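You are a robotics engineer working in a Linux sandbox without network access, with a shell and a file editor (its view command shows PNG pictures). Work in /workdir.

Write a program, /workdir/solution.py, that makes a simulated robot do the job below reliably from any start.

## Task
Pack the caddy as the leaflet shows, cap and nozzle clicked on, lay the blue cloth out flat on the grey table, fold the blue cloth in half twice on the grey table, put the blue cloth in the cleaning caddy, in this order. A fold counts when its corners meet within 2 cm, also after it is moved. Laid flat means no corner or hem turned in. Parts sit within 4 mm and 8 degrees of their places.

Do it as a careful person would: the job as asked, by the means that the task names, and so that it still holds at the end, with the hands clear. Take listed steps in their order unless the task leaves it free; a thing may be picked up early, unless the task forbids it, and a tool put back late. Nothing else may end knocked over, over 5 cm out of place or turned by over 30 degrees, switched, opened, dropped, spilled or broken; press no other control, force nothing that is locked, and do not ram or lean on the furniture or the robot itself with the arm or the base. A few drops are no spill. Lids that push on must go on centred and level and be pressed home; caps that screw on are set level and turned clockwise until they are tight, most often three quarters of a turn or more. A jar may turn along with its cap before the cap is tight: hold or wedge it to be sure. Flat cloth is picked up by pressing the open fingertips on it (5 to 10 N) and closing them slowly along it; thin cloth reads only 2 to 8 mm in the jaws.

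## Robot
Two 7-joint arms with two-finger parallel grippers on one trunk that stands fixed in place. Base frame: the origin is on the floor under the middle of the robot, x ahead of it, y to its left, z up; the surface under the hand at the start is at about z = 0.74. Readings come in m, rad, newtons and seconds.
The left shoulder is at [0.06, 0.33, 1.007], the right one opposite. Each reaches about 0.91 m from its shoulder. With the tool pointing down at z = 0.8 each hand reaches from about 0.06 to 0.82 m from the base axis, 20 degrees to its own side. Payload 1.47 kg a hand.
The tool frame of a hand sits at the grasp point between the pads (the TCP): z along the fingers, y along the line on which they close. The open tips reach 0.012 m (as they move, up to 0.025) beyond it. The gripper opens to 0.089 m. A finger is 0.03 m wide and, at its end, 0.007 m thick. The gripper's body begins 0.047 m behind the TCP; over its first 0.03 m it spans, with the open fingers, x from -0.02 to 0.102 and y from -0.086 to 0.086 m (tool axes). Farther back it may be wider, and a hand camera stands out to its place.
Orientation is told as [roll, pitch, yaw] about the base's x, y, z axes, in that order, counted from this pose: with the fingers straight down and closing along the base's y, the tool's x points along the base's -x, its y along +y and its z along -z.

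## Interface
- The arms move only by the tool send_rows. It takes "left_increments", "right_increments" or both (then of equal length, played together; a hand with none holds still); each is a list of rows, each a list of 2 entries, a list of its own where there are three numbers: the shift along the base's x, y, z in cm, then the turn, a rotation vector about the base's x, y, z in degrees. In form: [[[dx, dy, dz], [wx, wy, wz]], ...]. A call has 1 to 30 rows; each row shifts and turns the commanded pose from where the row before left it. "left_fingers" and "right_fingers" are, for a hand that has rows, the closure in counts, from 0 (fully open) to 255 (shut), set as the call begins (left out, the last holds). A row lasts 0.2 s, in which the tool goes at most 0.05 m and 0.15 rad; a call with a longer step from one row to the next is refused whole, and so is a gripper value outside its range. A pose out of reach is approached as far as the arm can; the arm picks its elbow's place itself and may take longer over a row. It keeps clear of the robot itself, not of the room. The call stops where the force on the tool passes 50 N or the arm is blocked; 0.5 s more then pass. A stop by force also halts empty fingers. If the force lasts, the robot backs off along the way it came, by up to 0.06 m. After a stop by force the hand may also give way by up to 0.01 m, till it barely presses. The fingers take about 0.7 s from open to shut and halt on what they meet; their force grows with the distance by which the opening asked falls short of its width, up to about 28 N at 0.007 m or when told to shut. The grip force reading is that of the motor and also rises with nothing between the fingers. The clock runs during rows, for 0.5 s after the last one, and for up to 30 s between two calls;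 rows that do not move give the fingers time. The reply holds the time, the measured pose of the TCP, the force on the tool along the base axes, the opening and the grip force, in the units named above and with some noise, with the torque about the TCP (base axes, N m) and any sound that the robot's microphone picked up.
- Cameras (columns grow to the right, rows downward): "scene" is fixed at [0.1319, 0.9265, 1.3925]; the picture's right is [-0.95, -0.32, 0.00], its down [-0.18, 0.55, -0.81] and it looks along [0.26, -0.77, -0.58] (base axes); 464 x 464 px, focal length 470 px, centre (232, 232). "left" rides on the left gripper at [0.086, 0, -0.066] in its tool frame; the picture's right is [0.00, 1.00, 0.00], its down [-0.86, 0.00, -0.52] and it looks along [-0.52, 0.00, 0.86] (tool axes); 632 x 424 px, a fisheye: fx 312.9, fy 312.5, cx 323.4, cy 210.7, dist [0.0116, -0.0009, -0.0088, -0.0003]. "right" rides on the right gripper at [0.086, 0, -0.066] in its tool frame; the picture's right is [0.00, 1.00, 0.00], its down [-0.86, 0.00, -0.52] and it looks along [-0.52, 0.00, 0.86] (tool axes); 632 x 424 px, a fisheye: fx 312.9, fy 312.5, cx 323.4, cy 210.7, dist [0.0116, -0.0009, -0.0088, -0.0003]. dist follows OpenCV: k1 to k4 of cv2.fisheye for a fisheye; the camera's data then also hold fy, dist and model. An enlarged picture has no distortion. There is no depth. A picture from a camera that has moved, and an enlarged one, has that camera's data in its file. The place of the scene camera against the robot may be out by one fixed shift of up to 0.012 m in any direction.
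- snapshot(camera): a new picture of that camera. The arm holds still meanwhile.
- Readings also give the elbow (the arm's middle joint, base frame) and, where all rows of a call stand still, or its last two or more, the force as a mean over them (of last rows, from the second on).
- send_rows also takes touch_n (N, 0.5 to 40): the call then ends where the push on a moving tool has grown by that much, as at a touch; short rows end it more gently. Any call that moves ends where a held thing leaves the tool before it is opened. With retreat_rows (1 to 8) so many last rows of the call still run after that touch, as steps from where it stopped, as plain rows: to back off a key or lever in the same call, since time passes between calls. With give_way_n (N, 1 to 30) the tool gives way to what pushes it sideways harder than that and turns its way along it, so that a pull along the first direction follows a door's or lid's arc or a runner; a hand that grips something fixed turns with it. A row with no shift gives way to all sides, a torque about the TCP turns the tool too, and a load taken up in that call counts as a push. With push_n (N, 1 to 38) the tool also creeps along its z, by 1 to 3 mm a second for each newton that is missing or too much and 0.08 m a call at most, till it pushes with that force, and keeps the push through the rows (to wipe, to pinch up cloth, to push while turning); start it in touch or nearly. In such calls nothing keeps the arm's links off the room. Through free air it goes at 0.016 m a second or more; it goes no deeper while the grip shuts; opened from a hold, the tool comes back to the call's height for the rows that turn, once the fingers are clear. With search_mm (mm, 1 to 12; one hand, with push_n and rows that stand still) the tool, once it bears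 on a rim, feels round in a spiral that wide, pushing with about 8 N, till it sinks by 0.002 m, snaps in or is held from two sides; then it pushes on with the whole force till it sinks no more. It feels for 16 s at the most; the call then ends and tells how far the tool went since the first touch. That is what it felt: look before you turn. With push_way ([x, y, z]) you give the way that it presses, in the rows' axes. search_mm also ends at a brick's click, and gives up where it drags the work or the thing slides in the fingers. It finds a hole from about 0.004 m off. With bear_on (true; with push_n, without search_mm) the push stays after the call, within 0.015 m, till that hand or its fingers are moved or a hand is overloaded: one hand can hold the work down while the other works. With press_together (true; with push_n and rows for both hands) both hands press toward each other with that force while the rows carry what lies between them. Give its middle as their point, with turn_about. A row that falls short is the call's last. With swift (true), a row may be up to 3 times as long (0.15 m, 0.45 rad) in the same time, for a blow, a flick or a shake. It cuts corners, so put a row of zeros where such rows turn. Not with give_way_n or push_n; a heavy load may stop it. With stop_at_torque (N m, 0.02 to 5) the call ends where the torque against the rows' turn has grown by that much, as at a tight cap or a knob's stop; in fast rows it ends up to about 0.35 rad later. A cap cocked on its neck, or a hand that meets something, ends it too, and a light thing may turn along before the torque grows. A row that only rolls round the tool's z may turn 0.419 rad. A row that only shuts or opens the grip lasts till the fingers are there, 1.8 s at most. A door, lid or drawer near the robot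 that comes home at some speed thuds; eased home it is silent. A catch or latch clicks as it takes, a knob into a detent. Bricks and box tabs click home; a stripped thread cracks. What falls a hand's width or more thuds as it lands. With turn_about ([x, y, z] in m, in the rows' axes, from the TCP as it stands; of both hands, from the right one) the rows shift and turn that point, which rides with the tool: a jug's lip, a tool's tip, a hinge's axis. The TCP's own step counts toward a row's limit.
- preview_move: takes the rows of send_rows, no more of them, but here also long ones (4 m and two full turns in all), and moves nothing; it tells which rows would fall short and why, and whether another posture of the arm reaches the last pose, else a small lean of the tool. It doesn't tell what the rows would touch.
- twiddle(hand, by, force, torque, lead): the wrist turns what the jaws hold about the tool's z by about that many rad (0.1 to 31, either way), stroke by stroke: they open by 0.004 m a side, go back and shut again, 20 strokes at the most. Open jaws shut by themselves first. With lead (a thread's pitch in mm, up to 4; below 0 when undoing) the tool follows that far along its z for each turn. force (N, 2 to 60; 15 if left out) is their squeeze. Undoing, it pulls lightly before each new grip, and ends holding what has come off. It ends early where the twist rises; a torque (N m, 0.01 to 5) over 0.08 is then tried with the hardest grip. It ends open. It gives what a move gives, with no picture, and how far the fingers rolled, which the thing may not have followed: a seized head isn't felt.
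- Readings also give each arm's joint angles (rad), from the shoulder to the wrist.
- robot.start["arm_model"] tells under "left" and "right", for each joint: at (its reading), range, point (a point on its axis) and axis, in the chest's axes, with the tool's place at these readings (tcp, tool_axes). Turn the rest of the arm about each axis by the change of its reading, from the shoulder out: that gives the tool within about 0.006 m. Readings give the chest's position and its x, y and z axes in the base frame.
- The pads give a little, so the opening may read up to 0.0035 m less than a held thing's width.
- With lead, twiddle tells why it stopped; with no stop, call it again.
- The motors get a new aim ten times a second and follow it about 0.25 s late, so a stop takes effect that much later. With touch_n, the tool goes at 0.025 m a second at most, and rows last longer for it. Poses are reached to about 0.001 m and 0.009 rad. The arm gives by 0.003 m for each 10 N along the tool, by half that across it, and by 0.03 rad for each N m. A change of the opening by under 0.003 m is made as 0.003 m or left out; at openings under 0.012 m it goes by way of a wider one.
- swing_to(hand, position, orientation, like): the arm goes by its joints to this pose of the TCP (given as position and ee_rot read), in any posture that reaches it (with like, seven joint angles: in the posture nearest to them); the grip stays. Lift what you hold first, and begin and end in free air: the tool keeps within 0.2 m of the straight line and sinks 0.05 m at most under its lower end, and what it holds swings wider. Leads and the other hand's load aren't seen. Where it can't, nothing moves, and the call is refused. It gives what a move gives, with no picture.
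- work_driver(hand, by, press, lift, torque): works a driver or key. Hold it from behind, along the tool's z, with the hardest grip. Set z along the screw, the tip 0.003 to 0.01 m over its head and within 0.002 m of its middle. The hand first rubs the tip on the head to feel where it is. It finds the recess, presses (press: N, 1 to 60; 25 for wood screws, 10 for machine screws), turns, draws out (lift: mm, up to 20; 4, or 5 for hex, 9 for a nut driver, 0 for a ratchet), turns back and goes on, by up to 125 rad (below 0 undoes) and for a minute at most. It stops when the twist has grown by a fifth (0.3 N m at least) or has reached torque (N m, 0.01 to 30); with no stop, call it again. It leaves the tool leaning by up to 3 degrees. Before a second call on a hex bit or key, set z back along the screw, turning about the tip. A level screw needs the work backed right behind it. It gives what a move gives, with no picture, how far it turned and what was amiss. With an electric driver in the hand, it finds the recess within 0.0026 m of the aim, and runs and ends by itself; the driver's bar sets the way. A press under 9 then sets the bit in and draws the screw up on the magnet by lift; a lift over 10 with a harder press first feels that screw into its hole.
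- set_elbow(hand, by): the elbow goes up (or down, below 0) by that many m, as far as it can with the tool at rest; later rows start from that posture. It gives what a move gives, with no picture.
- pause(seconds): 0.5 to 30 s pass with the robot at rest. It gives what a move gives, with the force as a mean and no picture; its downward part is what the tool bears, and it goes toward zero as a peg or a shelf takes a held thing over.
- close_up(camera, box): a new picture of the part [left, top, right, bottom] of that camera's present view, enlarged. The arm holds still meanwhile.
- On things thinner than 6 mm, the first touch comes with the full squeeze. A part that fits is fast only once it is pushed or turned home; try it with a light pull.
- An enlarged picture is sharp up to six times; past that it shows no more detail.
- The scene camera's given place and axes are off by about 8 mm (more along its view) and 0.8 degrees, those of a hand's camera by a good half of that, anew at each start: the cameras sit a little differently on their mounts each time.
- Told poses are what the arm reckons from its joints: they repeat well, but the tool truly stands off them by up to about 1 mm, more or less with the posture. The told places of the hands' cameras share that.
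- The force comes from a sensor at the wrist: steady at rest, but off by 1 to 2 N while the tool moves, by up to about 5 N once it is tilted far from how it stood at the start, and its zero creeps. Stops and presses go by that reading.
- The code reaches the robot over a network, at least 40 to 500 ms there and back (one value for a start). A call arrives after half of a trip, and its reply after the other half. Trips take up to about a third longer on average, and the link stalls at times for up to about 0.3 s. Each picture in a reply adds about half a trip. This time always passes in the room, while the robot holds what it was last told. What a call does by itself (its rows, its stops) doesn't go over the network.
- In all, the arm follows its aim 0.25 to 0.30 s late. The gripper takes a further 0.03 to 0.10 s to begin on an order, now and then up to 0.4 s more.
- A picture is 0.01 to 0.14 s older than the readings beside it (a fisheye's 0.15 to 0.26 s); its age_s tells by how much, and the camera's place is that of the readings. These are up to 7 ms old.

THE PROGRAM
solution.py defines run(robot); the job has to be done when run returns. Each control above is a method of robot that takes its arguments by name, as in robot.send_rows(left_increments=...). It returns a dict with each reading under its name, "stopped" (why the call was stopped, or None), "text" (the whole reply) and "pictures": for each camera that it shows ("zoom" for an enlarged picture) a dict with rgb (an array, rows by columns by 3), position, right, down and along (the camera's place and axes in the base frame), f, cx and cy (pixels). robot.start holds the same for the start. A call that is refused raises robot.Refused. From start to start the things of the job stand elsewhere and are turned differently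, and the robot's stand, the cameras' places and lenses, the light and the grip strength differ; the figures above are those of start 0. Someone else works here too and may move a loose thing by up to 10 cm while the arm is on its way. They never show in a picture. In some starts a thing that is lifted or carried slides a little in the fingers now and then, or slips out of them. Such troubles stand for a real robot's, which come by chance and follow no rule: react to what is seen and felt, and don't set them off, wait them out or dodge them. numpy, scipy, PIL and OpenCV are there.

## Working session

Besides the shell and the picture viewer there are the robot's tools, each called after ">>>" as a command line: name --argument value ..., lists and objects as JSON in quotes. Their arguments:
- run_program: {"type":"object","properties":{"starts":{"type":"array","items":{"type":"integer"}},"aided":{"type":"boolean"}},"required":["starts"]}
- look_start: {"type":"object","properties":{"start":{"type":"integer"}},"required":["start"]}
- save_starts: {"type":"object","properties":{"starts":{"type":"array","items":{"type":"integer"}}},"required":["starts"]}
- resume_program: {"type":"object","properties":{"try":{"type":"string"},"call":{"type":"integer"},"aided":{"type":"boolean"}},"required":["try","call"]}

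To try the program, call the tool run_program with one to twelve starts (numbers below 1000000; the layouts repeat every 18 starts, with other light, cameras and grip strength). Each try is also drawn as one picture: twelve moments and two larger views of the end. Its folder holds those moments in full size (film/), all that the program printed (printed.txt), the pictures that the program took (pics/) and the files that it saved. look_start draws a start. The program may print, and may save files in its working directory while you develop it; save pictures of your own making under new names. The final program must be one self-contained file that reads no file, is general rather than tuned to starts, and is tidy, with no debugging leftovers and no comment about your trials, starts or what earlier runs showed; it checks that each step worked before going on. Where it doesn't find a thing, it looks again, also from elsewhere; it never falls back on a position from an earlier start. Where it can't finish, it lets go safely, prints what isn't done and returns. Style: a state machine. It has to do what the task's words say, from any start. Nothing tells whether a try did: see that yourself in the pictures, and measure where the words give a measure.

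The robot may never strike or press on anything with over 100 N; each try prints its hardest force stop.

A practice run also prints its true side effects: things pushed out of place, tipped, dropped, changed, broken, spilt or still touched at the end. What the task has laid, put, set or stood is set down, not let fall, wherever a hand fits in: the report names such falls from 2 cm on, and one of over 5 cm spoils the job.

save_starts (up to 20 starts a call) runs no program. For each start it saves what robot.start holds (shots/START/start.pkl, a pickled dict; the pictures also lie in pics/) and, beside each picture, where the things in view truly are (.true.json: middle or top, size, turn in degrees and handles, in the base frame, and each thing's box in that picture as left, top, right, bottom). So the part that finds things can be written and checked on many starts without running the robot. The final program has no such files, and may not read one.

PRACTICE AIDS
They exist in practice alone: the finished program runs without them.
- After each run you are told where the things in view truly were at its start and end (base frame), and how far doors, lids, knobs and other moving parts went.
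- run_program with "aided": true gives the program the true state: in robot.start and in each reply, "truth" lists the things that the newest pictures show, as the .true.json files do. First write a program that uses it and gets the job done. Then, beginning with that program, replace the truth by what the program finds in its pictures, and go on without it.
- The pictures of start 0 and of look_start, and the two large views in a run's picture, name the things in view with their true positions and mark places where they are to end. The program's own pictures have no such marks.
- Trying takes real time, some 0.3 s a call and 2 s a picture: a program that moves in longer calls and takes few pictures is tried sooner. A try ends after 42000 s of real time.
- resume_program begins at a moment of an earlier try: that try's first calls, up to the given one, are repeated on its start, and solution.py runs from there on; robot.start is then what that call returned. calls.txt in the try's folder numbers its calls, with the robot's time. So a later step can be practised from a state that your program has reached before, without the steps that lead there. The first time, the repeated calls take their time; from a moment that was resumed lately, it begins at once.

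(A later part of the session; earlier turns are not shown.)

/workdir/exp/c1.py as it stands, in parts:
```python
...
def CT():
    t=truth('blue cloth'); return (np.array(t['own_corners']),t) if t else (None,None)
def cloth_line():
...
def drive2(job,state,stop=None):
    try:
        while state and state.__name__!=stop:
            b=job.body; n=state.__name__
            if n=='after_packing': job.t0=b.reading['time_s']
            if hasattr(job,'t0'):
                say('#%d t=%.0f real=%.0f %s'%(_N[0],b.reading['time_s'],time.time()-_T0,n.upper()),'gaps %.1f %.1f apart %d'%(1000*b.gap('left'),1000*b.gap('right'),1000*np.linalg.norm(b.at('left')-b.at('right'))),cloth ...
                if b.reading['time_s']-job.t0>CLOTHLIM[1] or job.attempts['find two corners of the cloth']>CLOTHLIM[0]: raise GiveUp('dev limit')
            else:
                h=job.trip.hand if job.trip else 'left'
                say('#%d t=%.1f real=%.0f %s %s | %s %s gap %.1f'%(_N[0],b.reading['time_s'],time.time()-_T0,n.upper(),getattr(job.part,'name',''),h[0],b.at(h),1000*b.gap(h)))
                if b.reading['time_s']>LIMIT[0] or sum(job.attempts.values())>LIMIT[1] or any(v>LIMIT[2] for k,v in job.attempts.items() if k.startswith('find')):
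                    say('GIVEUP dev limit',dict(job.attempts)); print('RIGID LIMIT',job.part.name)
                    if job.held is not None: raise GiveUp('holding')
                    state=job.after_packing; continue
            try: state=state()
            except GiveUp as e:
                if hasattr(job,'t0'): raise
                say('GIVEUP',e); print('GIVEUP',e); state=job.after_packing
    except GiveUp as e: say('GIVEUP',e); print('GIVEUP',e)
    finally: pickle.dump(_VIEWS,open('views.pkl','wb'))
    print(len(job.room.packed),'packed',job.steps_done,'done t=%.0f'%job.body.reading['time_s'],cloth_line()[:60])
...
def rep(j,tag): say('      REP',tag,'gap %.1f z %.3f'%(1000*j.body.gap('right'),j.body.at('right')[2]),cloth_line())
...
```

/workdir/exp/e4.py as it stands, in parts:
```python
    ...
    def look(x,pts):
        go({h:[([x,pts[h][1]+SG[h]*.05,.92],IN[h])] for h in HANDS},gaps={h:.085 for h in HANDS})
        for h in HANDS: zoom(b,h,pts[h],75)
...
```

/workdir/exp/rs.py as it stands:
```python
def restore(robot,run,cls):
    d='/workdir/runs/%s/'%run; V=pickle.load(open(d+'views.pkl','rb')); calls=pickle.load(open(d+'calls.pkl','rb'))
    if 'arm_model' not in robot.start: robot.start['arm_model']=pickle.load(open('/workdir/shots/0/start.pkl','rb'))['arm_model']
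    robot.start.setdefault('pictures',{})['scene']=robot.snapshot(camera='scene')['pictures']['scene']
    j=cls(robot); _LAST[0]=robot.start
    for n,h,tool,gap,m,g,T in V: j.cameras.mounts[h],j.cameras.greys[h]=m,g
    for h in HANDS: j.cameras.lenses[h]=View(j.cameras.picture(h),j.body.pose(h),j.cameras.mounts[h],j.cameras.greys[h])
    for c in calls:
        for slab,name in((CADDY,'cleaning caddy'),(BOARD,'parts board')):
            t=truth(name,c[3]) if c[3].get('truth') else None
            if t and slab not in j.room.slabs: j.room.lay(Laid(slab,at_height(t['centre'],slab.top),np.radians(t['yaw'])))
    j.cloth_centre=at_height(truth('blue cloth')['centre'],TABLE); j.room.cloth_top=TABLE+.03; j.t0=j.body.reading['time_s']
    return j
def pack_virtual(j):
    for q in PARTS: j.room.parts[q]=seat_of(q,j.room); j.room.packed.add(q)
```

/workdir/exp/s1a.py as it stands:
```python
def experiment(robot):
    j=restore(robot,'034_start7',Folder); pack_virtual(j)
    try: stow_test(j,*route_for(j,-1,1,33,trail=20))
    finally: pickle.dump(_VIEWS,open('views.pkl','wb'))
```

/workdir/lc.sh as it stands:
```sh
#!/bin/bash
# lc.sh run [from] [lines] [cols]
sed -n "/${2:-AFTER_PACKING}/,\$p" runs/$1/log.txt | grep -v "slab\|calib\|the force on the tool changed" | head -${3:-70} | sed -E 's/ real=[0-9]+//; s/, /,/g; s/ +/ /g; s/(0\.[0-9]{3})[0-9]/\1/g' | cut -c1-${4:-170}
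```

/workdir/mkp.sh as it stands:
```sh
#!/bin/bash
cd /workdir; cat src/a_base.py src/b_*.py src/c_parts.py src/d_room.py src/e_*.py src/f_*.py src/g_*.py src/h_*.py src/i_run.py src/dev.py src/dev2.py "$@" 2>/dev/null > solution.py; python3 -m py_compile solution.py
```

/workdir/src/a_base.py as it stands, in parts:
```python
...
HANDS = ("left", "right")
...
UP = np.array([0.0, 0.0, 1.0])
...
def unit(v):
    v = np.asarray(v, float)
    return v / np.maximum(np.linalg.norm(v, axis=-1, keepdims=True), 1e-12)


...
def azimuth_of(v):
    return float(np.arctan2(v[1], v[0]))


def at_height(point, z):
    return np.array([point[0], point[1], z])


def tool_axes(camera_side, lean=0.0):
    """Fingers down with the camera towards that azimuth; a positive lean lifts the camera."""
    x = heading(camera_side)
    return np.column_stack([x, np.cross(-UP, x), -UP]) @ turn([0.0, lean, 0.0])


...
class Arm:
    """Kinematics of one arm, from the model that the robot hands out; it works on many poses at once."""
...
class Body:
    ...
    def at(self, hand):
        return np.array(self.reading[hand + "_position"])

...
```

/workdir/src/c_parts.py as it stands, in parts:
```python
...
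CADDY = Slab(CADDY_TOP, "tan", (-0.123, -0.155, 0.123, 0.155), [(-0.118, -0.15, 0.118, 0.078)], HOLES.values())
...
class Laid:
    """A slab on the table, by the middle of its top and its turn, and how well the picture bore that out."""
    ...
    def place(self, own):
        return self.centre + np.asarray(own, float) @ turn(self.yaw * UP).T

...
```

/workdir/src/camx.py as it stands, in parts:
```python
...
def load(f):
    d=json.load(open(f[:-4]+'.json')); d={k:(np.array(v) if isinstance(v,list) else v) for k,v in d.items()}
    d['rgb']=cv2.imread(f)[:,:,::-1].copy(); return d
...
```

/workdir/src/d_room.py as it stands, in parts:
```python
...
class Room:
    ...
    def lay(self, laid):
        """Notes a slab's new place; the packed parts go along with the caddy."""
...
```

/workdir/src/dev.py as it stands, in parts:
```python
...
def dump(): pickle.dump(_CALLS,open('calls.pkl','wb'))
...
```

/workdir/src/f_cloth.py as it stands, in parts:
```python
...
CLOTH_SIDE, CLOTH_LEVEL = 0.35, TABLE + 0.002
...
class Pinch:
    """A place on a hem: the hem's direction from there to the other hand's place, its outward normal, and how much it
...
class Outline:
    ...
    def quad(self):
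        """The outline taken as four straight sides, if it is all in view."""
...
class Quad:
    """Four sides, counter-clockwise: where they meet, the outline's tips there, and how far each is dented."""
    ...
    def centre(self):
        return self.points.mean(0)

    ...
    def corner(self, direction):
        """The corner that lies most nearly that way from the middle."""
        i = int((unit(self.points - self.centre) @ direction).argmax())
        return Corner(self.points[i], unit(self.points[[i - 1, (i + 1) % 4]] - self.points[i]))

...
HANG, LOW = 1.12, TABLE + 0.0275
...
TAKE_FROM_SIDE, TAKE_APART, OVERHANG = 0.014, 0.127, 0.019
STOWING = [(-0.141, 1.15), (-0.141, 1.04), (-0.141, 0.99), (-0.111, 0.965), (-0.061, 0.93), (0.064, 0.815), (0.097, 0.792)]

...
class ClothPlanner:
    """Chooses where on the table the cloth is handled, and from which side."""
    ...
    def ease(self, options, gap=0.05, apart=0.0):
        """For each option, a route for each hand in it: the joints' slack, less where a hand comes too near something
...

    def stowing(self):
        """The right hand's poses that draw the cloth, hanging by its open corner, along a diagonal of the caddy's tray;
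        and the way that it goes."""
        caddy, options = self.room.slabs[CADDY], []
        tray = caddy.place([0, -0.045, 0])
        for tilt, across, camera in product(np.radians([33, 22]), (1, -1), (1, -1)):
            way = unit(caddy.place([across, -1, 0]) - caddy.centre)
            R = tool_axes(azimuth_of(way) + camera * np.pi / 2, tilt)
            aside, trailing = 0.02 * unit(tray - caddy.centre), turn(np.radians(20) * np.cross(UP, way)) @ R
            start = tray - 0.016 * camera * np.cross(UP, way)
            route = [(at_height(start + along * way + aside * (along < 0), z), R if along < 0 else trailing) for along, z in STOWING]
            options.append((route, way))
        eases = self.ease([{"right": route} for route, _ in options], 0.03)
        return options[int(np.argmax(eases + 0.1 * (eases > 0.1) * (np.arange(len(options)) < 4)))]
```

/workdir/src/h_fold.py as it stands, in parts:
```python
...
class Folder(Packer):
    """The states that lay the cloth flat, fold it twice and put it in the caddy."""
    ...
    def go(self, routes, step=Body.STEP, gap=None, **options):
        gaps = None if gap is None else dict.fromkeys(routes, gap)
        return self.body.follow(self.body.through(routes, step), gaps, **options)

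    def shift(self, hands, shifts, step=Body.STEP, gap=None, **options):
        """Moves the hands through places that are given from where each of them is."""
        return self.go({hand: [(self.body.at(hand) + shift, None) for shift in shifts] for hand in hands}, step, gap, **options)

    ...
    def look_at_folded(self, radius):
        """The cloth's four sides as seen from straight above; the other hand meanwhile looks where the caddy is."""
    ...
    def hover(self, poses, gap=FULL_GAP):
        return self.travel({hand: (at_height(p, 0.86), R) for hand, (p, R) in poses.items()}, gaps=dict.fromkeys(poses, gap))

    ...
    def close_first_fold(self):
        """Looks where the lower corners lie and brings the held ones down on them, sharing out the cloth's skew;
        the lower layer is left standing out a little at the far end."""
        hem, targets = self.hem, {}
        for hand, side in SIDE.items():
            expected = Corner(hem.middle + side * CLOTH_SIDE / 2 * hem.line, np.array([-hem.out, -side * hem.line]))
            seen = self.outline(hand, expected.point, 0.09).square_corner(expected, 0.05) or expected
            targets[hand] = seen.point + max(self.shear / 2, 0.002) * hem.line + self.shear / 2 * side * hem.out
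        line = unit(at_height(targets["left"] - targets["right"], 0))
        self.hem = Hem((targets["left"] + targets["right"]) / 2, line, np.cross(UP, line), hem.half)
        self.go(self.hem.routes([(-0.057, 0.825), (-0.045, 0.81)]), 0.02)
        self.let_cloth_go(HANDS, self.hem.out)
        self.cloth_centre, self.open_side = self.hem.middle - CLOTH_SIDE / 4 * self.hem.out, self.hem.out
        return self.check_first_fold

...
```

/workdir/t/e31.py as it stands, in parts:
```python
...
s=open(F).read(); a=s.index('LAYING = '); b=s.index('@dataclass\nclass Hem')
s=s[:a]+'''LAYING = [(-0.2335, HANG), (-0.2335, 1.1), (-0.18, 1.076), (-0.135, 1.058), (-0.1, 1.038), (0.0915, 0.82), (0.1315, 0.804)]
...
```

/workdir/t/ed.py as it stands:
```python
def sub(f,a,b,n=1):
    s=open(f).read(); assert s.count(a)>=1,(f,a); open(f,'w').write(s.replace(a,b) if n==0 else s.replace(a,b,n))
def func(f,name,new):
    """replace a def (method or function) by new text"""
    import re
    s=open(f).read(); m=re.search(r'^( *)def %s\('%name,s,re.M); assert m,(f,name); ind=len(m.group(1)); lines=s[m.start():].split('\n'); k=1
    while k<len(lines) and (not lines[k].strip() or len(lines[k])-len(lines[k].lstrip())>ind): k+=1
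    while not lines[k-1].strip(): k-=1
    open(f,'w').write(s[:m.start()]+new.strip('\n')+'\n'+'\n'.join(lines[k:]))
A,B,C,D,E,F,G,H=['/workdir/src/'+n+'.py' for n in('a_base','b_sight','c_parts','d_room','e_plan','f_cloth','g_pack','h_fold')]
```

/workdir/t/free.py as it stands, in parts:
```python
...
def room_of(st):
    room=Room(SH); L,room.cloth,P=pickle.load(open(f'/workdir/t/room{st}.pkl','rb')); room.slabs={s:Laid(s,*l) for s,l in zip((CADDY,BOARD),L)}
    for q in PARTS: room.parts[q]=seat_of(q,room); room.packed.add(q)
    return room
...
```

>>> resume_program --try "034_start7" --call 75 --aided true

```text
start 7: the program ran to its end; ended at 208 s after 15 calls; force stops 0; side effects: none; picture: runs/037_start7/film.png
truly, at the start (base frame, m): cleaning caddy middle [0.426, -0.499, 0.755], turned 35.0 degrees; screen spray middle [0.435, 0.359, 0.811], turned 170.0 degrees; keyboard brush middle [0.53, 0.314, 0.802], turned -101.0 degrees; air blower middle [0.678, 0.253, 0.805], turned 65.0 degrees; spray cap middle [0.376, 0.33, 0.773], turned -13.0 degrees; blower nozzle middle [0.601, 0.265, 0.764], turned 72.0 degrees; blue cloth middle [0.484, -0.026, 0.759], its own corners [[0.514, 0.082, 0.741], [0.456, -0.024, 0.741], [0.409, -0.156, 0.741], [0.592, 0.017, 0.744]], 27% lying open; grey table top [0.595, -0.085, 0.74], turned 90.0 degrees; cleaning caddy top [0.447, -0.529, 0.745], turned 35.0 degrees; parts board middle [0.53, 0.314, 0.753], turned -101.0 degrees; teal t-shirt middle [0.813, -0.485, 0.776], its own corners (two of the hem, then the upper outer ends) [[0.734, -0.49, 0.745], [0.806, -0.482, 0.745], [0.863, -0.584, 0.745], [0.758, -0.409, 0.745]], the middle of its top edge [0.897, -0.508, 0.749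], 20% lying open; returns basket middle [0.81, -0.495, 0.76], turned -90.0 degrees
truly, at the end (base frame, m): cleaning caddy middle [0.426, -0.499, 0.755], turned 35.0 degrees; screen spray middle [0.435, 0.359, 0.811], turned 170.0 degrees; keyboard brush middle [0.53, 0.314, 0.802], turned -101.0 degrees; air blower middle [0.678, 0.253, 0.805], turned 65.0 degrees; spray cap middle [0.376, 0.33, 0.773], turned -13.0 degrees; blower nozzle middle [0.601, 0.265, 0.764], turned 72.0 degrees; blue cloth middle [0.419, -0.551, 0.749], its own corners [[0.402, -0.67, 0.759], [0.403, -0.665, 0.76], [0.404, -0.665, 0.762], [0.405, -0.667, 0.746]], 26% lying open; grey table top [0.595, -0.085, 0.74], turned 90.0 degrees; cleaning caddy top [0.447, -0.529, 0.745], turned 35.0 degrees; parts board middle [0.53, 0.314, 0.753], turned -101.0 degrees; blue plug middle [0.482, -0.879, 0.746], turned 0.0 degrees
open 0.26 top 25 SPREAD xy 5 3d 16 [[-2, -3, 13], [-1, 2, 14], [1, 2, 16], [2, 0, 0]] at [ 404 -667  746]
```

```bash
cd /workdir && sed -i 's/route_for(j,-1,1,10,trail=0)/route_for(j,-1,1,33,trail=0)/' exp/s1a.py; ./mkp.sh exp/c1.py exp/rs.py exp/s1.py exp/s1a.py
```

```text
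(no output)
```

>>> resume_program --try "034_start7" --call 75 --aided true

```text
start 7: the program ran to its end; ended at 208 s after 15 calls; force stops 0; side effects: none; picture: runs/038_start7/film.png
truly, at the start (base frame, m): cleaning caddy middle [0.426, -0.499, 0.755], turned 35.0 degrees; screen spray middle [0.435, 0.359, 0.811], turned 170.0 degrees; keyboard brush middle [0.53, 0.314, 0.802], turned -101.0 degrees; air blower middle [0.678, 0.253, 0.805], turned 65.0 degrees; spray cap middle [0.376, 0.33, 0.773], turned -13.0 degrees; blower nozzle middle [0.601, 0.265, 0.764], turned 72.0 degrees; blue cloth middle [0.484, -0.026, 0.759], its own corners [[0.514, 0.082, 0.741], [0.456, -0.024, 0.741], [0.409, -0.156, 0.741], [0.592, 0.017, 0.744]], 27% lying open; grey table top [0.595, -0.085, 0.74], turned 90.0 degrees; cleaning caddy top [0.447, -0.529, 0.745], turned 35.0 degrees; parts board middle [0.53, 0.314, 0.753], turned -101.0 degrees; teal t-shirt middle [0.813, -0.485, 0.776], its own corners (two of the hem, then the upper outer ends) [[0.734, -0.49, 0.745], [0.806, -0.482, 0.745], [0.863, -0.584, 0.745], [0.758, -0.409, 0.745]], the middle of its top edge [0.897, -0.508, 0.749], 20% lying open; returns basket middle [0.81, -0.495, 0.76], turned -90.0 degrees
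truly, at the end (base frame, m): cleaning caddy middle [0.426, -0.499, 0.755], turned 35.0 degrees; screen spray middle [0.435, 0.359, 0.811], turned 170.0 degrees; keyboard brush middle [0.53, 0.314, 0.802], turned -101.0 degrees; air blower middle [0.678, 0.253, 0.805], turned 65.0 degrees; spray cap middle [0.376, 0.33, 0.773], turned -13.0 degrees; blower nozzle middle [0.601, 0.265, 0.764], turned 72.0 degrees; blue cloth middle [0.444, -0.559, 0.749], its own corners [[0.411, -0.676, 0.747], [0.412, -0.67, 0.758], [0.413, -0.669, 0.761], [0.417, -0.673, 0.746]], 27% lying open; grey table top [0.595, -0.085, 0.74], turned 90.0 degrees; cleaning caddy top [0.447, -0.529, 0.745], turned 35.0 degrees; parts board middle [0.53, 0.314, 0.753], turned -101.0 degrees; blue plug middle [0.482, -0.879, 0.746], turned 0.0 degrees
open 0.27 top 26 SPREAD xy 7 3d 16 [[-2, -4, 1], [-1, 2, 12], [0, 3, 15], [4, -1, 0]] at [ 413 -672  746]
```

```bash
cd /workdir && sed -i 's/route_for(j,-1,1,33,trail=0)/route_for(j,-1,1,33,trail=20)/' exp/s1a.py; ./mkp.sh exp/c1.py exp/rs.py exp/s1.py exp/s1a.py
```

```text
(no output)
```

>>> resume_program --try "034_start7" --call 75 --aided true

```text
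start 7: the program ran to its end; ended at 209 s after 15 calls; force stops 0; side effects: none; picture: runs/039_start7/film.png
truly, at the start (base frame, m): cleaning caddy middle [0.426, -0.499, 0.755], turned 35.0 degrees; screen spray middle [0.435, 0.359, 0.811], turned 170.0 degrees; keyboard brush middle [0.53, 0.314, 0.802], turned -101.0 degrees; air blower middle [0.678, 0.253, 0.805], turned 65.0 degrees; spray cap middle [0.376, 0.33, 0.773], turned -13.0 degrees; blower nozzle middle [0.601, 0.265, 0.764], turned 72.0 degrees; blue cloth middle [0.484, -0.026, 0.759], its own corners [[0.514, 0.082, 0.741], [0.456, -0.024, 0.741], [0.409, -0.156, 0.741], [0.592, 0.017, 0.744]], 27% lying open; grey table top [0.595, -0.085, 0.74], turned 90.0 degrees; cleaning caddy top [0.447, -0.529, 0.745], turned 35.0 degrees; parts board middle [0.53, 0.314, 0.753], turned -101.0 degrees; teal t-shirt middle [0.813, -0.485, 0.776], its own corners (two of the hem, then the upper outer ends) [[0.734, -0.49, 0.745], [0.806, -0.482, 0.745], [0.863, -0.584, 0.745], [0.758, -0.409, 0.745]], the middle of its top edge [0.897, -0.508, 0.749], 20% lying open; returns basket middle [0.81, -0.495, 0.76], turned -90.0 degrees
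truly, at the end (base frame, m): cleaning caddy middle [0.426, -0.499, 0.755], turned 35.0 degrees; screen spray middle [0.435, 0.359, 0.811], turned 170.0 degrees; keyboard brush middle [0.53, 0.314, 0.802], turned -101.0 degrees; air blower middle [0.678, 0.253, 0.805], turned 65.0 degrees; spray cap middle [0.376, 0.33, 0.773], turned -13.0 degrees; blower nozzle middle [0.601, 0.265, 0.764], turned 72.0 degrees; blue cloth middle [0.447, -0.545, 0.749], its own corners [[0.413, -0.662, 0.749], [0.414, -0.657, 0.758], [0.415, -0.657, 0.76], [0.42, -0.659, 0.746]], 26% lying open; grey table top [0.595, -0.085, 0.74], turned 90.0 degrees; cleaning caddy top [0.447, -0.529, 0.745], turned 35.0 degrees; parts board middle [0.53, 0.314, 0.753], turned -101.0 degrees; blue plug middle [0.482, -0.879, 0.746], turned 0.0 degrees
open 0.26 top 23 SPREAD xy 7 3d 15 [[-3, -3, 3], [-2, 2, 12], [-1, 2, 14], [5, 0, 0]] at [ 416 -659  746]
```

```bash
cd /workdir; for s in 0 1 2 3 5 7 9 10 13; do echo == $s; grep -B1 -A14 " FIRST_FOLD" runs/034_start$s/log.txt | grep -E "quad|pinch|square|CHECK_FIRST" | sed -E "s/ real=[0-9]+//; s/ +/ /g; s/\['.*'\]//; s/.*CHECK_FIRST_FOLD.*(top)/ -> \1/; s/#[0-9]+//" | tr '\n' ';' | cut -c1-330; echo; done; ./lc.sh 034_start13 AFTER_PACKING 40 200 | grep -v "holds" | sed -E 's/gaps [0-9.]+ [0-9.]+ //' | sed -n 6,26p
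```

```text
== 0
 quad len [353 344 351 358] dents [7 4 4 3] tips [6 3 7 3]  ; pinch left C0[0 0] s0.13 ; pinch right C1[1 2] s0.47 ; square C3[-5 -4] s-0.98 ; square C2[-3 4] s0.64 ; -> top 23 MISS 16 11 [ 3 11 12] [ 9 -6 -2]; quad len [166 358 179 350] dents [2 4 1 6] tips [2 6 3 8]  ;

== 1
 quad len [349 346 349 353] dents [5 4 3 2] tips [6 3 7 1]  ; pinch left C0[0 0] s0.06 ; pinch right C1[ 0 -1] s-0.07 ; square C3[-4 -2] s0.79 ; square C2[-1 3] s0.73 ; -> top 9 MISS 6 6 [ 6 0 -1] [ 3 -5 -2]; quad len [178 352 174 358] dents [0 1 0 3] tips [5 0 2 4]  ;

== 2
 quad len [355 351 349 354] dents [1 2 4 1] tips [1 4 1 6]  ; pinch left C3[1 2] s0.53 ; pinch right C0[0 1] s0.12 ; square C2[2 1] s0.51 ; square C1[ 0 -3] s0.39 ; -> top 16 MISS 6 16 [1 6 0] [ -5 -11 -11]; quad len [174 356 181 359] dents [5 2 2 7] tips [6 7 3 9]  ;

== 3
 quad len [354 351 351 353] dents [1 3 4 1] tips [1 5 2 6]  ; pinch left C3[-2 6] s-0.53 ; pinch right C0[-1 1] s0.27 ; square C2[-1 -1] s0.75 ; square C1[ 2 -5] s0.54 ; -> top 24 MISS 8 32 [1 8 0] [-27 -9 -15]; quad len [180 343 172 364] dents [ 1 25 3 2] tips [ 6 4 29 5]  ;

== 5
 quad len [351 344 349 354] dents [3 4 3 1] tips [4 1 7 3]  ; pinch left C0[0 1] s0.36 ; pinch right C1[0 2] s0.12 ; square C3[-5 -3] s0.57 ; square C2[-3 1] s0.59 ; -> top 9 MISS 7 8 [ 7 0 -1] [ 7 -4 -2]; quad len [177 356 175 357] dents [0 1 1 2] tips [5 1 2 3]  ;

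== 7
 quad len [348 345 350 353] dents [4 6 5 1] tips [6 1 9 3]  ; pinch left C0[1 0] s0.48 ; pinch right C1[0 1] s0.12 ; square C3[-12 -3] s-1.94 ; square C2[-4 1] s0.59 ; -> top 9 MISS 9 8 [ 9 -2 -2] [ 8 -2 -2]; quad len [175 357 177 357] dents [1 1 2 3] tips [5 2 1 3]  ;

== 9
 quad len [352 342 350 357] dents [6 4 4 3] tips [6 2 7 5]  ; pinch left C0[0 0] s0.32 ; pinch right C1[0 1] s0.28 ; square C3[-6 -8] s-1.30 ; square C2[-2 2] s0.78 ; -> top 10 MISS 4 11 [ 4 0 -1] [ 9 -6 -2]; quad len [176 357 175 357] dents [0 1 2 2] tips [4 1 2 3]  ;

== 10
 quad len [352 343 348 354] dents [5 3 4 1] tips [6 1 7 3]  ; pinch left C0[0 0] s0.25 ; pinch right C1[0 2] s0.39 ; square C3[-10 -3] s-2.14 ; square C2[-1 -1] s0.90 ; -> top 18 MISS 9 9 [2 9 0] [ 1 -9 -2]; quad len [180 351 173 356] dents [1 3 3 7] tips [10 3 6 7]  ;

== 13
 quad len [341 356 359 339] dents [5 7 5 9] tips [12 9 7 9]  ; pinch left C1[0 2] s-0.22 ; pinch right C2[ 1 -1] s-0.18 ; square C0[2 2] s0.89 ; square C3[ 3 -9] s-0.88 ; -> top 17 MISS 18 12 [ 4 18 1] [-13 0 0]; quad len [177 363 177 357] dents [6 2 2 4] tips [7 6 3 7]  ;

#26 t=70 FIND_CORNERS apart 986 open 0.23 top 77 C [[403,55,1],[338,-37,1],[352,-171,1],[481,6,1]]
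 choose take_hem [('l','C3[-1 0] s0.85',''),('r','C2[ 1 -1] s0.77','')] out 0 [460 0] #31 top 0.95/1 C3 C2; 0.36/1 C3 --; 0.36/1 -- C2;
#31 t=73 TAKE_HEM apart 301 open 0.23 top 77 C [[403,55,1],[338,-37,1],[352,-171,1],[481,6,1]]
 pinch left C3[0 1] s0.41 #33
 pinch right C2[ 2 -1] s0.27 #34
#37 t=90 HANG_CLOTH apart 172 open 0.23 top 71 C [[402,60,1],[339,-32,1],[361,-156,1],[470,-4,1]]
#39 t=97 DRAW_OUT apart 324 open 0.07 top 368 C [[210,179,32],[209,-152,34],[226,-176,352],[235,163,343]]
#41 t=104 CHECK_FLAT apart 320 open 0.96 top 43 C [[286,184,1],[284,-161,1],[633,-176,1],[615,178,1]]
 quad len [339 350 355 344] dents [ 6 3 6 10] tips [12 3 8 5] ['C3[ 9 -10]','C0[-1 -1]','C1[-2 -6]','C2[4 0]'] #44
#44 t=108 FIND_CORNERS apart 355 open 0.96 top 43 C [[286,184,1],[284,-161,1],[633,-176,1],[615,178,1]]
 choose take_hem [('l','C1[1 1] s0.61',''),('r','C2[1 0] s0.81','')] out -180 [470 0] #49 top 1.42/1 C2 C1; 1.34/-1 C1 C2; 1.03/-1 C0 C1;
#49 t=112 TAKE_HEM apart 299 open 0.96 top 43 C [[286,184,1],[284,-161,1],[633,-176,1],[615,178,1]]
 pinch left C1[1 0] s0.12 #51
 pinch right C2[0 0] s0.41 #52
#55 t=134 HANG_CLOTH apart 309 open 0.92 top 41 C [[290,170,1],[290,-147,1],[636,-158,3],[622,159,1]]
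#57 t=140 DRAW_OUT apart 315 open 0.09 top 373 C [[734,185,35],[710,176,354],[709,-175,354],[712,-163,33]]
#59 t=147 CHECK_FLAT apart 312 open 0.96 top 41 C [[641,183,1],[312,177,1],[297,-175,1],[645,-171,2]]
 quad len [341 356 359 339] dents [5 7 5 9] tips [12 9 7 9] ['C0[ 5 -13]','C1[-7 0]','C2[-4 -4]','C3[7 2]'] #62
#62 t=151 FIRST_FOLD apart 356 open 0.96 top 41 C [[641,183,1],[312,177,1],[297,-175,1],[645,-171,2]]
 strip [ 0.454 -0.000 0.74 ] turn 75
 pinch left C1[0 2] s-0.22 #64
```

```bash
cd /workdir && cat > t/e37.py <<'EOF'
exec(open('t/ed.py').read())
func(F,'stowing','''
    def stowing(self):
        """The right hand's poses that draw the cloth, hanging by its open corner, along a diagonal of the caddy's tray,
        and the way that it goes. The cloth lands the same way up as it lay, or its layers would slide apart."""
        caddy, options = self.room.slabs[CADDY], []
        tray = caddy.place([0, -0.045, 0])
        for tilt, across in product(np.radians([33, 22, 10]), (1, -1)):
            way = unit(caddy.place([across, -1, 0]) - caddy.centre)
            start, aside = tray - (0.054 - 0.066 * tilt) * np.cross(UP, way), 0.02 * unit(tray - caddy.centre)
            R = tool_axes(azimuth_of(way) + np.pi / 2, tilt)
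            options.append(([(at_height(start + along * way + aside * (along < 0), z), R) for along, z in STOWING], way))
        eases = self.ease([{"right": route} for route, _ in options], 0.03)
        return options[int(np.argmax(np.minimum(eases, 0.15)))]
''')
sub(F,'(0.064, 0.815), (0.097, 0.792)]','(0.059, 0.818), (0.087, 0.794)]')
EOF
python t/e37.py; cat > t/st3.py <<'EOF'
__name__='x'; exec(open('/workdir/t/free.py').read())
class B: pass
b=B(); S=pickle.load(open('/workdir/shots/0/start.pkl','rb')); b.arms={h:Arm(S,h) for h in HANDS}
for st in range(18):
    room=room_of(st); pl=ClothPlanner(b,room); r,way=pl.stowing(); R=r[0][1]
    print(st,int(np.degrees(azimuth_of(way))),'tilt %d'%np.degrees(np.arcsin(R[2,0])),'%.2f'%pl.ease([{'right':r}],.03)[0],end=' | ')
# any caddy pose
print(); rng=np.random.default_rng(0); bad=[]
for k in range(150):
    room=room_of(0); room.lay(Laid(CADDY,np.array([rng.uniform(.36,.55),rng.uniform(-.58,-.25),.769]),rng.uniform(-np.pi,np.pi))); pl=ClothPlanner(b,room); r,way=pl.stowing(); e=pl.ease([{'right':r}],.03)[0]
    if e<.05: bad.append((room.slabs[CADDY].centre[:2].round(2).tolist(),int(np.degrees(room.slabs[CADDY].yaw)),round(float(e),2)))
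print(len(bad),bad)
EOF
python t/st3.py
cat > exp/f1.py <<'EOF'
def fold1_test(robot,run,along=.018,outside=.005,gap=.04,pat=0):
    j=restore(robot,run,Folder); j.attempts['lay the cloth flat']=2
    def pose(self,g=.04,o=.005):
        p=self.point+along*self.along-(g/2-outside)*self.out
        return at_height(p,LOW),tool_axes(azimuth_of(self.along))
    Pinch.pose=pose
    C=CT()[0]; C=C[np.argsort(np.arctan2(*(C-C.mean(0)).T[[1,0]]))]; C[:,2]=CLOTH_LEVEL; j.quad=Quad(C,C,np.zeros(4))
    drive2(j,j.first_fold,'second_fold')
EOF
cat > exp/f1a.py <<'EOF'
def experiment(robot): fold1_test(robot,'034_start3',outside=-.003)
EOF
./mkp.sh exp/c1.py exp/rs.py exp/f1.py exp/f1a.py; sed -n 46,50p runs/034_start3/calls.txt
```

```text
0 -45 tilt 33 0.30 | 1 179 tilt 33 0.30 | 2 23 tilt 33 0.30 | 3 -8 tilt 33 0.30 | 4 16 tilt 33 0.30 | 5 -20 tilt 33 0.30 | 6 154 tilt 33 0.30 | 7 -9 tilt 33 0.30 | 8 172 tilt 33 0.30 | 9 -59 tilt 33 0.30 | 10 -41 tilt 33 0.30 | 11 -71 tilt 33 0.28 | 12 1 tilt 33 0.30 | 13 -16 tilt 33 0.30 | 14 -14 tilt 33 0.30 | 15 143 tilt 33 0.30 | 16 -6 tilt 33 0.30 | 17 -41 tilt 33 0.30 | 
14 [([0.54, -0.31], -179, -0.5), ([0.52, -0.57], 82, -0.5), ([0.51, -0.5], -161, -0.5), ([0.54, -0.54], 82, -0.5), ([0.52, -0.26], 164, -0.5), ([0.52, -0.44], 118, -0.5), ([0.54, -0.54], 131, -0.5), ([0.47, -0.58], 98, -0.5), ([0.4, -0.36], -109, 0.03), ([0.53, -0.42], 148, -0.5), ([0.53, -0.42], 130, -0.5), ([0.54, -0.35], 116, -0.5), ([0.55, -0.49], 119, -0.5), ([0.55, -0.3], 100, -0.5)]
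46 105.7 s send_rows
47 105.8 s close_up
48 106.2 s snapshot
49 113.0 s send_rows
50 113.2 s close_up
```

>>> resume_program --try "034_start3" --call 48 --aided true

```text
start 3: the program ran to its end; ended at 338 s after 108 calls; force stops 0; side effects: none; picture: runs/040_start3/film.png
truly, at the start (base frame, m): cleaning caddy middle [0.467, -0.447, 0.755], turned 127.0 degrees; screen spray middle [0.473, 0.212, 0.811], turned 85.0 degrees; keyboard brush middle [0.42, 0.249, 0.802], turned -102.0 degrees; air blower middle [0.56, 0.236, 0.805], turned -67.0 degrees; spray cap middle [0.302, 0.248, 0.773], turned 34.0 degrees; blower nozzle middle [0.343, 0.19, 0.746], turned -178.0 degrees; blue cloth middle [0.359, -0.024, 0.76], its own corners [[0.404, 0.068, 0.741], [0.307, 0.009, 0.741], [0.276, -0.135, 0.741], [0.471, -0.032, 0.741]], 25% lying open; grey table top [0.595, -0.085, 0.74], turned 90.0 degrees; cleaning caddy top [0.496, -0.425, 0.745], turned 127.0 degrees; parts board middle [0.42, 0.249, 0.753], turned -102.0 degrees
truly, at the end (base frame, m): cleaning caddy middle [0.467, -0.447, 0.755], turned 127.0 degrees; screen spray middle [0.473, 0.212, 0.811], turned 85.0 degrees; keyboard brush middle [0.42, 0.249, 0.802], turned -102.0 degrees; air blower middle [0.56, 0.236, 0.805], turned -67.0 degrees; spray cap middle [0.302, 0.248, 0.773], turned 34.0 degrees; blower nozzle middle [0.354, 0.197, 0.746], turned 39.0 degrees; blue cloth middle [0.441, 0.046, 0.742], its own corners [[0.589, -0.079, 0.741], [0.592, -0.077, 0.742], [0.258, 0.027, 0.744], [0.25, 0.008, 0.75]], 51% lying open; grey table top [0.595, -0.085, 0.74], turned 90.0 degrees; cleaning caddy top [0.496, -0.425, 0.745], turned 127.0 degrees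; parts board middle [0.42, 0.249, 0.753], turned -102.0 degrees
0 packed 3 done t=337 open 0.51 top 19 MISS 3 21 [3 2 1] [ 8 19 -6]
```

```bash
cd /workdir; ./lc.sh 040_start3 FIRST_FOLD 100 190 | grep -v "holds .*88\." | sed -E 's/gaps [0-9.]+ [0-9.]+ //'
```

```text
#2 t=106 FIRST_FOLD apart 415 open 1.00 top 12 C [[300,-242,1],[650,-197,1],[615,151,1],[270,105,12]]
 strip [0.469 0.013 0.74 ] turn 75
 pinch left C3[-2 6] s-0.32 #4
 pinch right C0[-1 1] s0.23 #5
 holds [('l',2.9,0.766)]
 holds [('r',4.0,0.766)]
#11 t=133 CLOSE_FIRST_FOLD apart 310 open 0.56 top 94 C [[637,3,70],[563,-110,10],[239,20,6],[319,75,75]]
 square None #12
 square None #13
#15 t=137 CHECK_FIRST_FOLD apart 310 open 0.53 top 18 MISS 48 53 [-46 -12 9] [-30 44 -2]
 quad len [182 388 178 357] dents [ 0 27 1 3] tips [ 4 28 21 6] ['--','--','C0[ -7 -19]','--'] #18
#18 t=143 FIND_CORNERS apart 464 open 0.53 top 18 MISS 48 53 [-46 -12 9] [-30 44 -2]
 choose take_hem [('l','-- s0.59',''),('r','-- s0.82','')] out -12 [460 -20] #23 top 1.40/1 -- --; 0.99/1 C0 C3; 0.53/1 -- --;
#23 t=148 TAKE_HEM apart 299 open 0.53 top 18 MISS 48 53 [-46 -12 9] [-30 44 -2]
 pinch left -- s0.08 #25
 pinch right -- s0.17 #26
 holds [('l',4.4,0.767)]
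 holds [('r',1.6,0.767)]
#29 t=166 HANG_CLOTH apart 333 open 0.49 top 17 MISS 51 53 [-48 -17 8] [-30 44 -3]
#31 t=173 DRAW_OUT apart 345 open 0.10 top 370 C [[186,-163,235],[196,-99,160],[261,237,235],[250,176,204]]
#33 t=179 CHECK_FLAT apart 342 open 0.55 top 30 C [[449,-216,1],[397,-141,10],[531,183,4],[490,131,9]]
 quad len [173 416 197 360] dents [ 2 64 0 16] tips [ 1 20 67 18] ['--','C2[-16 8]','--','--'] #38
#38 t=187 FIND_CORNERS apart 427 open 0.55 top 30 C [[449,-216,1],[397,-141,10],[531,183,4],[490,131,9]]
 choose draw_clear [('r','C1[-1 1] s0.37','')] out -180 [460 -35] #43 top 1.02/-1 C2 C1; 0.48/1 C2 --; 0.47/1 C2 --;
#43 t=191 DRAW_CLEAR apart 299 open 0.55 top 30 C [[449,-216,1],[397,-141,10],[531,183,4],[490,131,9]]
 pinch right C1[-2 -2] s0.50 #45
#49 t=208 FIND_CORNERS apart 397 open 0.54 top 38 C [[453,-289,2],[385,-225,9],[465,117,4],[433,59,9]]
 choose take_hem [('l','C2[0 1] s0.85',''),('r','C1[0 0] s0.59','')] out -180 [460 -35] #54 top 1.32/-1 C2 C1; 0.48/1 C2 --; 0.48/1 C2 --;
#54 t=212 TAKE_HEM apart 300 open 0.54 top 38 C [[453,-289,2],[385,-225,9],[465,117,4],[433,59,9]]
 pinch left C2[0 1] s0.65 #56
 pinch right C1[-1 -2] s0.50 #57
 holds [('l',2.0,0.766)]
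 holds [('r',2.0,0.766)]
#60 t=231 HANG_CLOTH apart 315 open 0.46 top 39 MISS 65 74 [-24 61 -1] [60 44 -4]
#62 t=236 DRAW_OUT apart 318 open 0.10 top 370 C [[730,-212,41],[701,-204,336],[702,128,346],[733,127,48]]
#64 t=242 CHECK_FLAT apart 316 open 0.98 top 16 C [[632,-222,7],[306,-193,1],[282,132,1],[628,131,5]]
 quad len [350 343 351 356] dents [ 2 20 1 4] tips [ 6 4 23 3] ['C3[6 5]','C2[2 2]','--','C0[2 2]'] #67
#67 t=246 FIND_CORNERS apart 418 open 0.98 top 16 C [[632,-222,7],[306,-193,1],[282,132,1],[628,131,5]]
 choose take_hem [('l','C3[2 1] s0.60',''),('r','C0[2 0] s0.67','')] out -12 [460 -20] #72 top 1.38/1 C3 C0; 0.93/-1 -- C0; 0.50/1 -- C0;
#72 t=250 TAKE_HEM apart 299 open 0.98 top 16 C [[632,-222,7],[306,-193,1],[282,132,1],[628,131,5]]
 pinch left C3[-2 4] s-0.92 #74
 pinch right C0[-1 -1] s0.33 #75
 holds [('l',3.6,0.766)]
 holds [('r',1.6,0.766)]
#78 t=269 HANG_CLOTH apart 319 open 0.93 top 19 C [[616,-218,1],[314,-200,1],[296,132,1],[615,129,0]]
#80 t=275 DRAW_OUT apart 326 open 0.09 top 367 C [[216,-141,326],[197,-139,39],[250,194,35],[269,204,346]]
#82 t=281 CHECK_FLAT apart 322 open 0.99 top 14 C [[598,-226,13],[252,-159,1],[320,178,5],[662,119,1]]
 quad len [350 350 352 355] dents [3 1 3 3] tips [4 3 5 4] ['C3[ 3 -1]','C2[1 3]','C1[-1 -3]','C0[-1 -5]'] #85
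#85 t=287 FIRST_FOLD apart 434 open 0.99 top 14 C [[598,-226,13],[252,-159,1],[320,178,5],[662,119,1]]
 strip [0.454 0.035 0.74 ] turn 78
 pinch left C2[-1 1] s0.37 #87
 pinch right C1[ 0 -1] s-0.71 #88
 holds [('l',0.0,0.766)]
 holds [('r',2.3,0.766)]
 #92 send_rows STOP stopped in row 4 (left hand): the held thing left the tool; the commanded pose is now the measured one
 pinch left C2[ 1 -1] s0.45 #94
 holds [('l',2.9,0.766)]
#100 t=326 CLOSE_FIRST_FOLD apart 298 open 0.52 top 94 C [[591,-80,1],[625,28,72],[306,93,67],[255,17,9]]
 square C3[-3 -3] s0.15 #101
 square C0[1 2] s0.41 #102
#104 t=331 CHECK_FIRST_FOLD apart 296 open 0.51 top 19 MISS 3 21 [3 2 1] [ 8 19 -6]
 quad len [176 350 175 360] dents [1 1 0 5] tips [7 4 3 4] ['--','C3[ 3 -2]','C1[1 0]','--'] #107
```

```bash
cd /workdir && cat > exp/f1.py <<'EOF'
def fold1_test(robot,run,along=.018,outside=.005,gap=.04,pat=0):
    j=restore(robot,run,Folder); j.attempts['lay the cloth flat']=2
    def pose(self,g=.04,o=.005):
        p=self.point+along*self.along-(g/2-outside)*self.out
        return at_height(p,LOW),tool_axes(azimuth_of(self.along))
    Pinch.pose=pose
    sp=ClothPlanner.strip_place
    ClothPlanner.strip_place=lambda s,near:sp(s,near-[0,.16,0])
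    C=CT()[0]; C=C[np.argsort(np.arctan2(*(C-C.mean(0)).T[[1,0]]))]; C[:,2]=CLOTH_LEVEL; j.quad=Quad(C,C,np.zeros(4))
    ph=Folder.pinch_hem
    def pinch_hem(s,p):
        if pat:
            c=s.quad.corner(np.array([-1,1,0])); R=tool_axes(-np.pi/2); q=at_height(c.point-.012*c.outward,LOW)
            s.hover({'left':(q,R)},0); s.go({'left':[(q+.02*UP,R),(q,R)]},.02); s.go({'left':[(q,R)]*4},push_n=pat); s.shift(['left'],[.05*UP]); rep(s,'patted')
        r=ph(s,p); s.cameras.look('left',s.body.at('left')-.02*UP,.04); rep(s,'pinched'); return r
    Folder.pinch_hem=pinch_hem
    drive2(j,j.first_fold,'check_first_fold'); j.look_at_folded(.22); print(cloth_line()); pickle.dump(_VIEWS,open('views.pkl','wb'))
EOF
cat > exp/f1a.py <<'EOF'
def experiment(robot): fold1_test(robot,'034_start3',along=.03)
EOF
./mkp.sh exp/c1.py exp/rs.py exp/f1.py exp/f1a.py
```

```text
(no output)
```

>>> resume_program --try "034_start3" --call 48 --aided true

```text
start 3: the program ran to its end; ended at 143 s after 20 calls; force stops 0; side effects: none; picture: runs/041_start3/film.png
truly, at the start (base frame, m): cleaning caddy middle [0.467, -0.447, 0.755], turned 127.0 degrees; screen spray middle [0.473, 0.212, 0.811], turned 85.0 degrees; keyboard brush middle [0.42, 0.249, 0.802], turned -102.0 degrees; air blower middle [0.56, 0.236, 0.805], turned -67.0 degrees; spray cap middle [0.302, 0.248, 0.773], turned 34.0 degrees; blower nozzle middle [0.343, 0.19, 0.746], turned -178.0 degrees; blue cloth middle [0.359, -0.024, 0.76], its own corners [[0.404, 0.068, 0.741], [0.307, 0.009, 0.741], [0.276, -0.135, 0.741], [0.471, -0.032, 0.741]], 25% lying open; grey table top [0.595, -0.085, 0.74], turned 90.0 degrees; cleaning caddy top [0.496, -0.425, 0.745], turned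 127.0 degrees; parts board middle [0.42, 0.249, 0.753], turned -102.0 degrees
truly, at the end (base frame, m): cleaning caddy middle [0.467, -0.447, 0.755], turned 127.0 degrees; screen spray middle [0.473, 0.212, 0.811], turned 85.0 degrees; keyboard brush middle [0.42, 0.249, 0.802], turned -102.0 degrees; air blower middle [0.56, 0.236, 0.805], turned -67.0 degrees; spray cap middle [0.302, 0.248, 0.773], turned 34.0 degrees; blower nozzle middle [0.343, 0.19, 0.746], turned -178.0 degrees; blue cloth middle [0.42, -0.097, 0.743], its own corners [[0.536, -0.248, 0.741], [0.552, -0.232, 0.743], [0.228, -0.104, 0.742], [0.232, -0.106, 0.748]], 51% lying open; grey table top [0.595, -0.085, 0.74], turned 90.0 degrees; cleaning caddy top [0.496, -0.425, 0.745], turned 127.0 degrees
0 packed 0 done t=137 open 0.51 top 18 MISS 22 7 [16 16  2] [-4  2 -6]
open 0.51 top 18 MISS 22 7 [16 16  2] [-4  2 -6]
```

```bash
cd /workdir && sed -i 's/along=.03/pat=6/' exp/f1a.py; ./mkp.sh exp/c1.py exp/rs.py exp/f1.py exp/f1a.py
```

```text
(no output)
```

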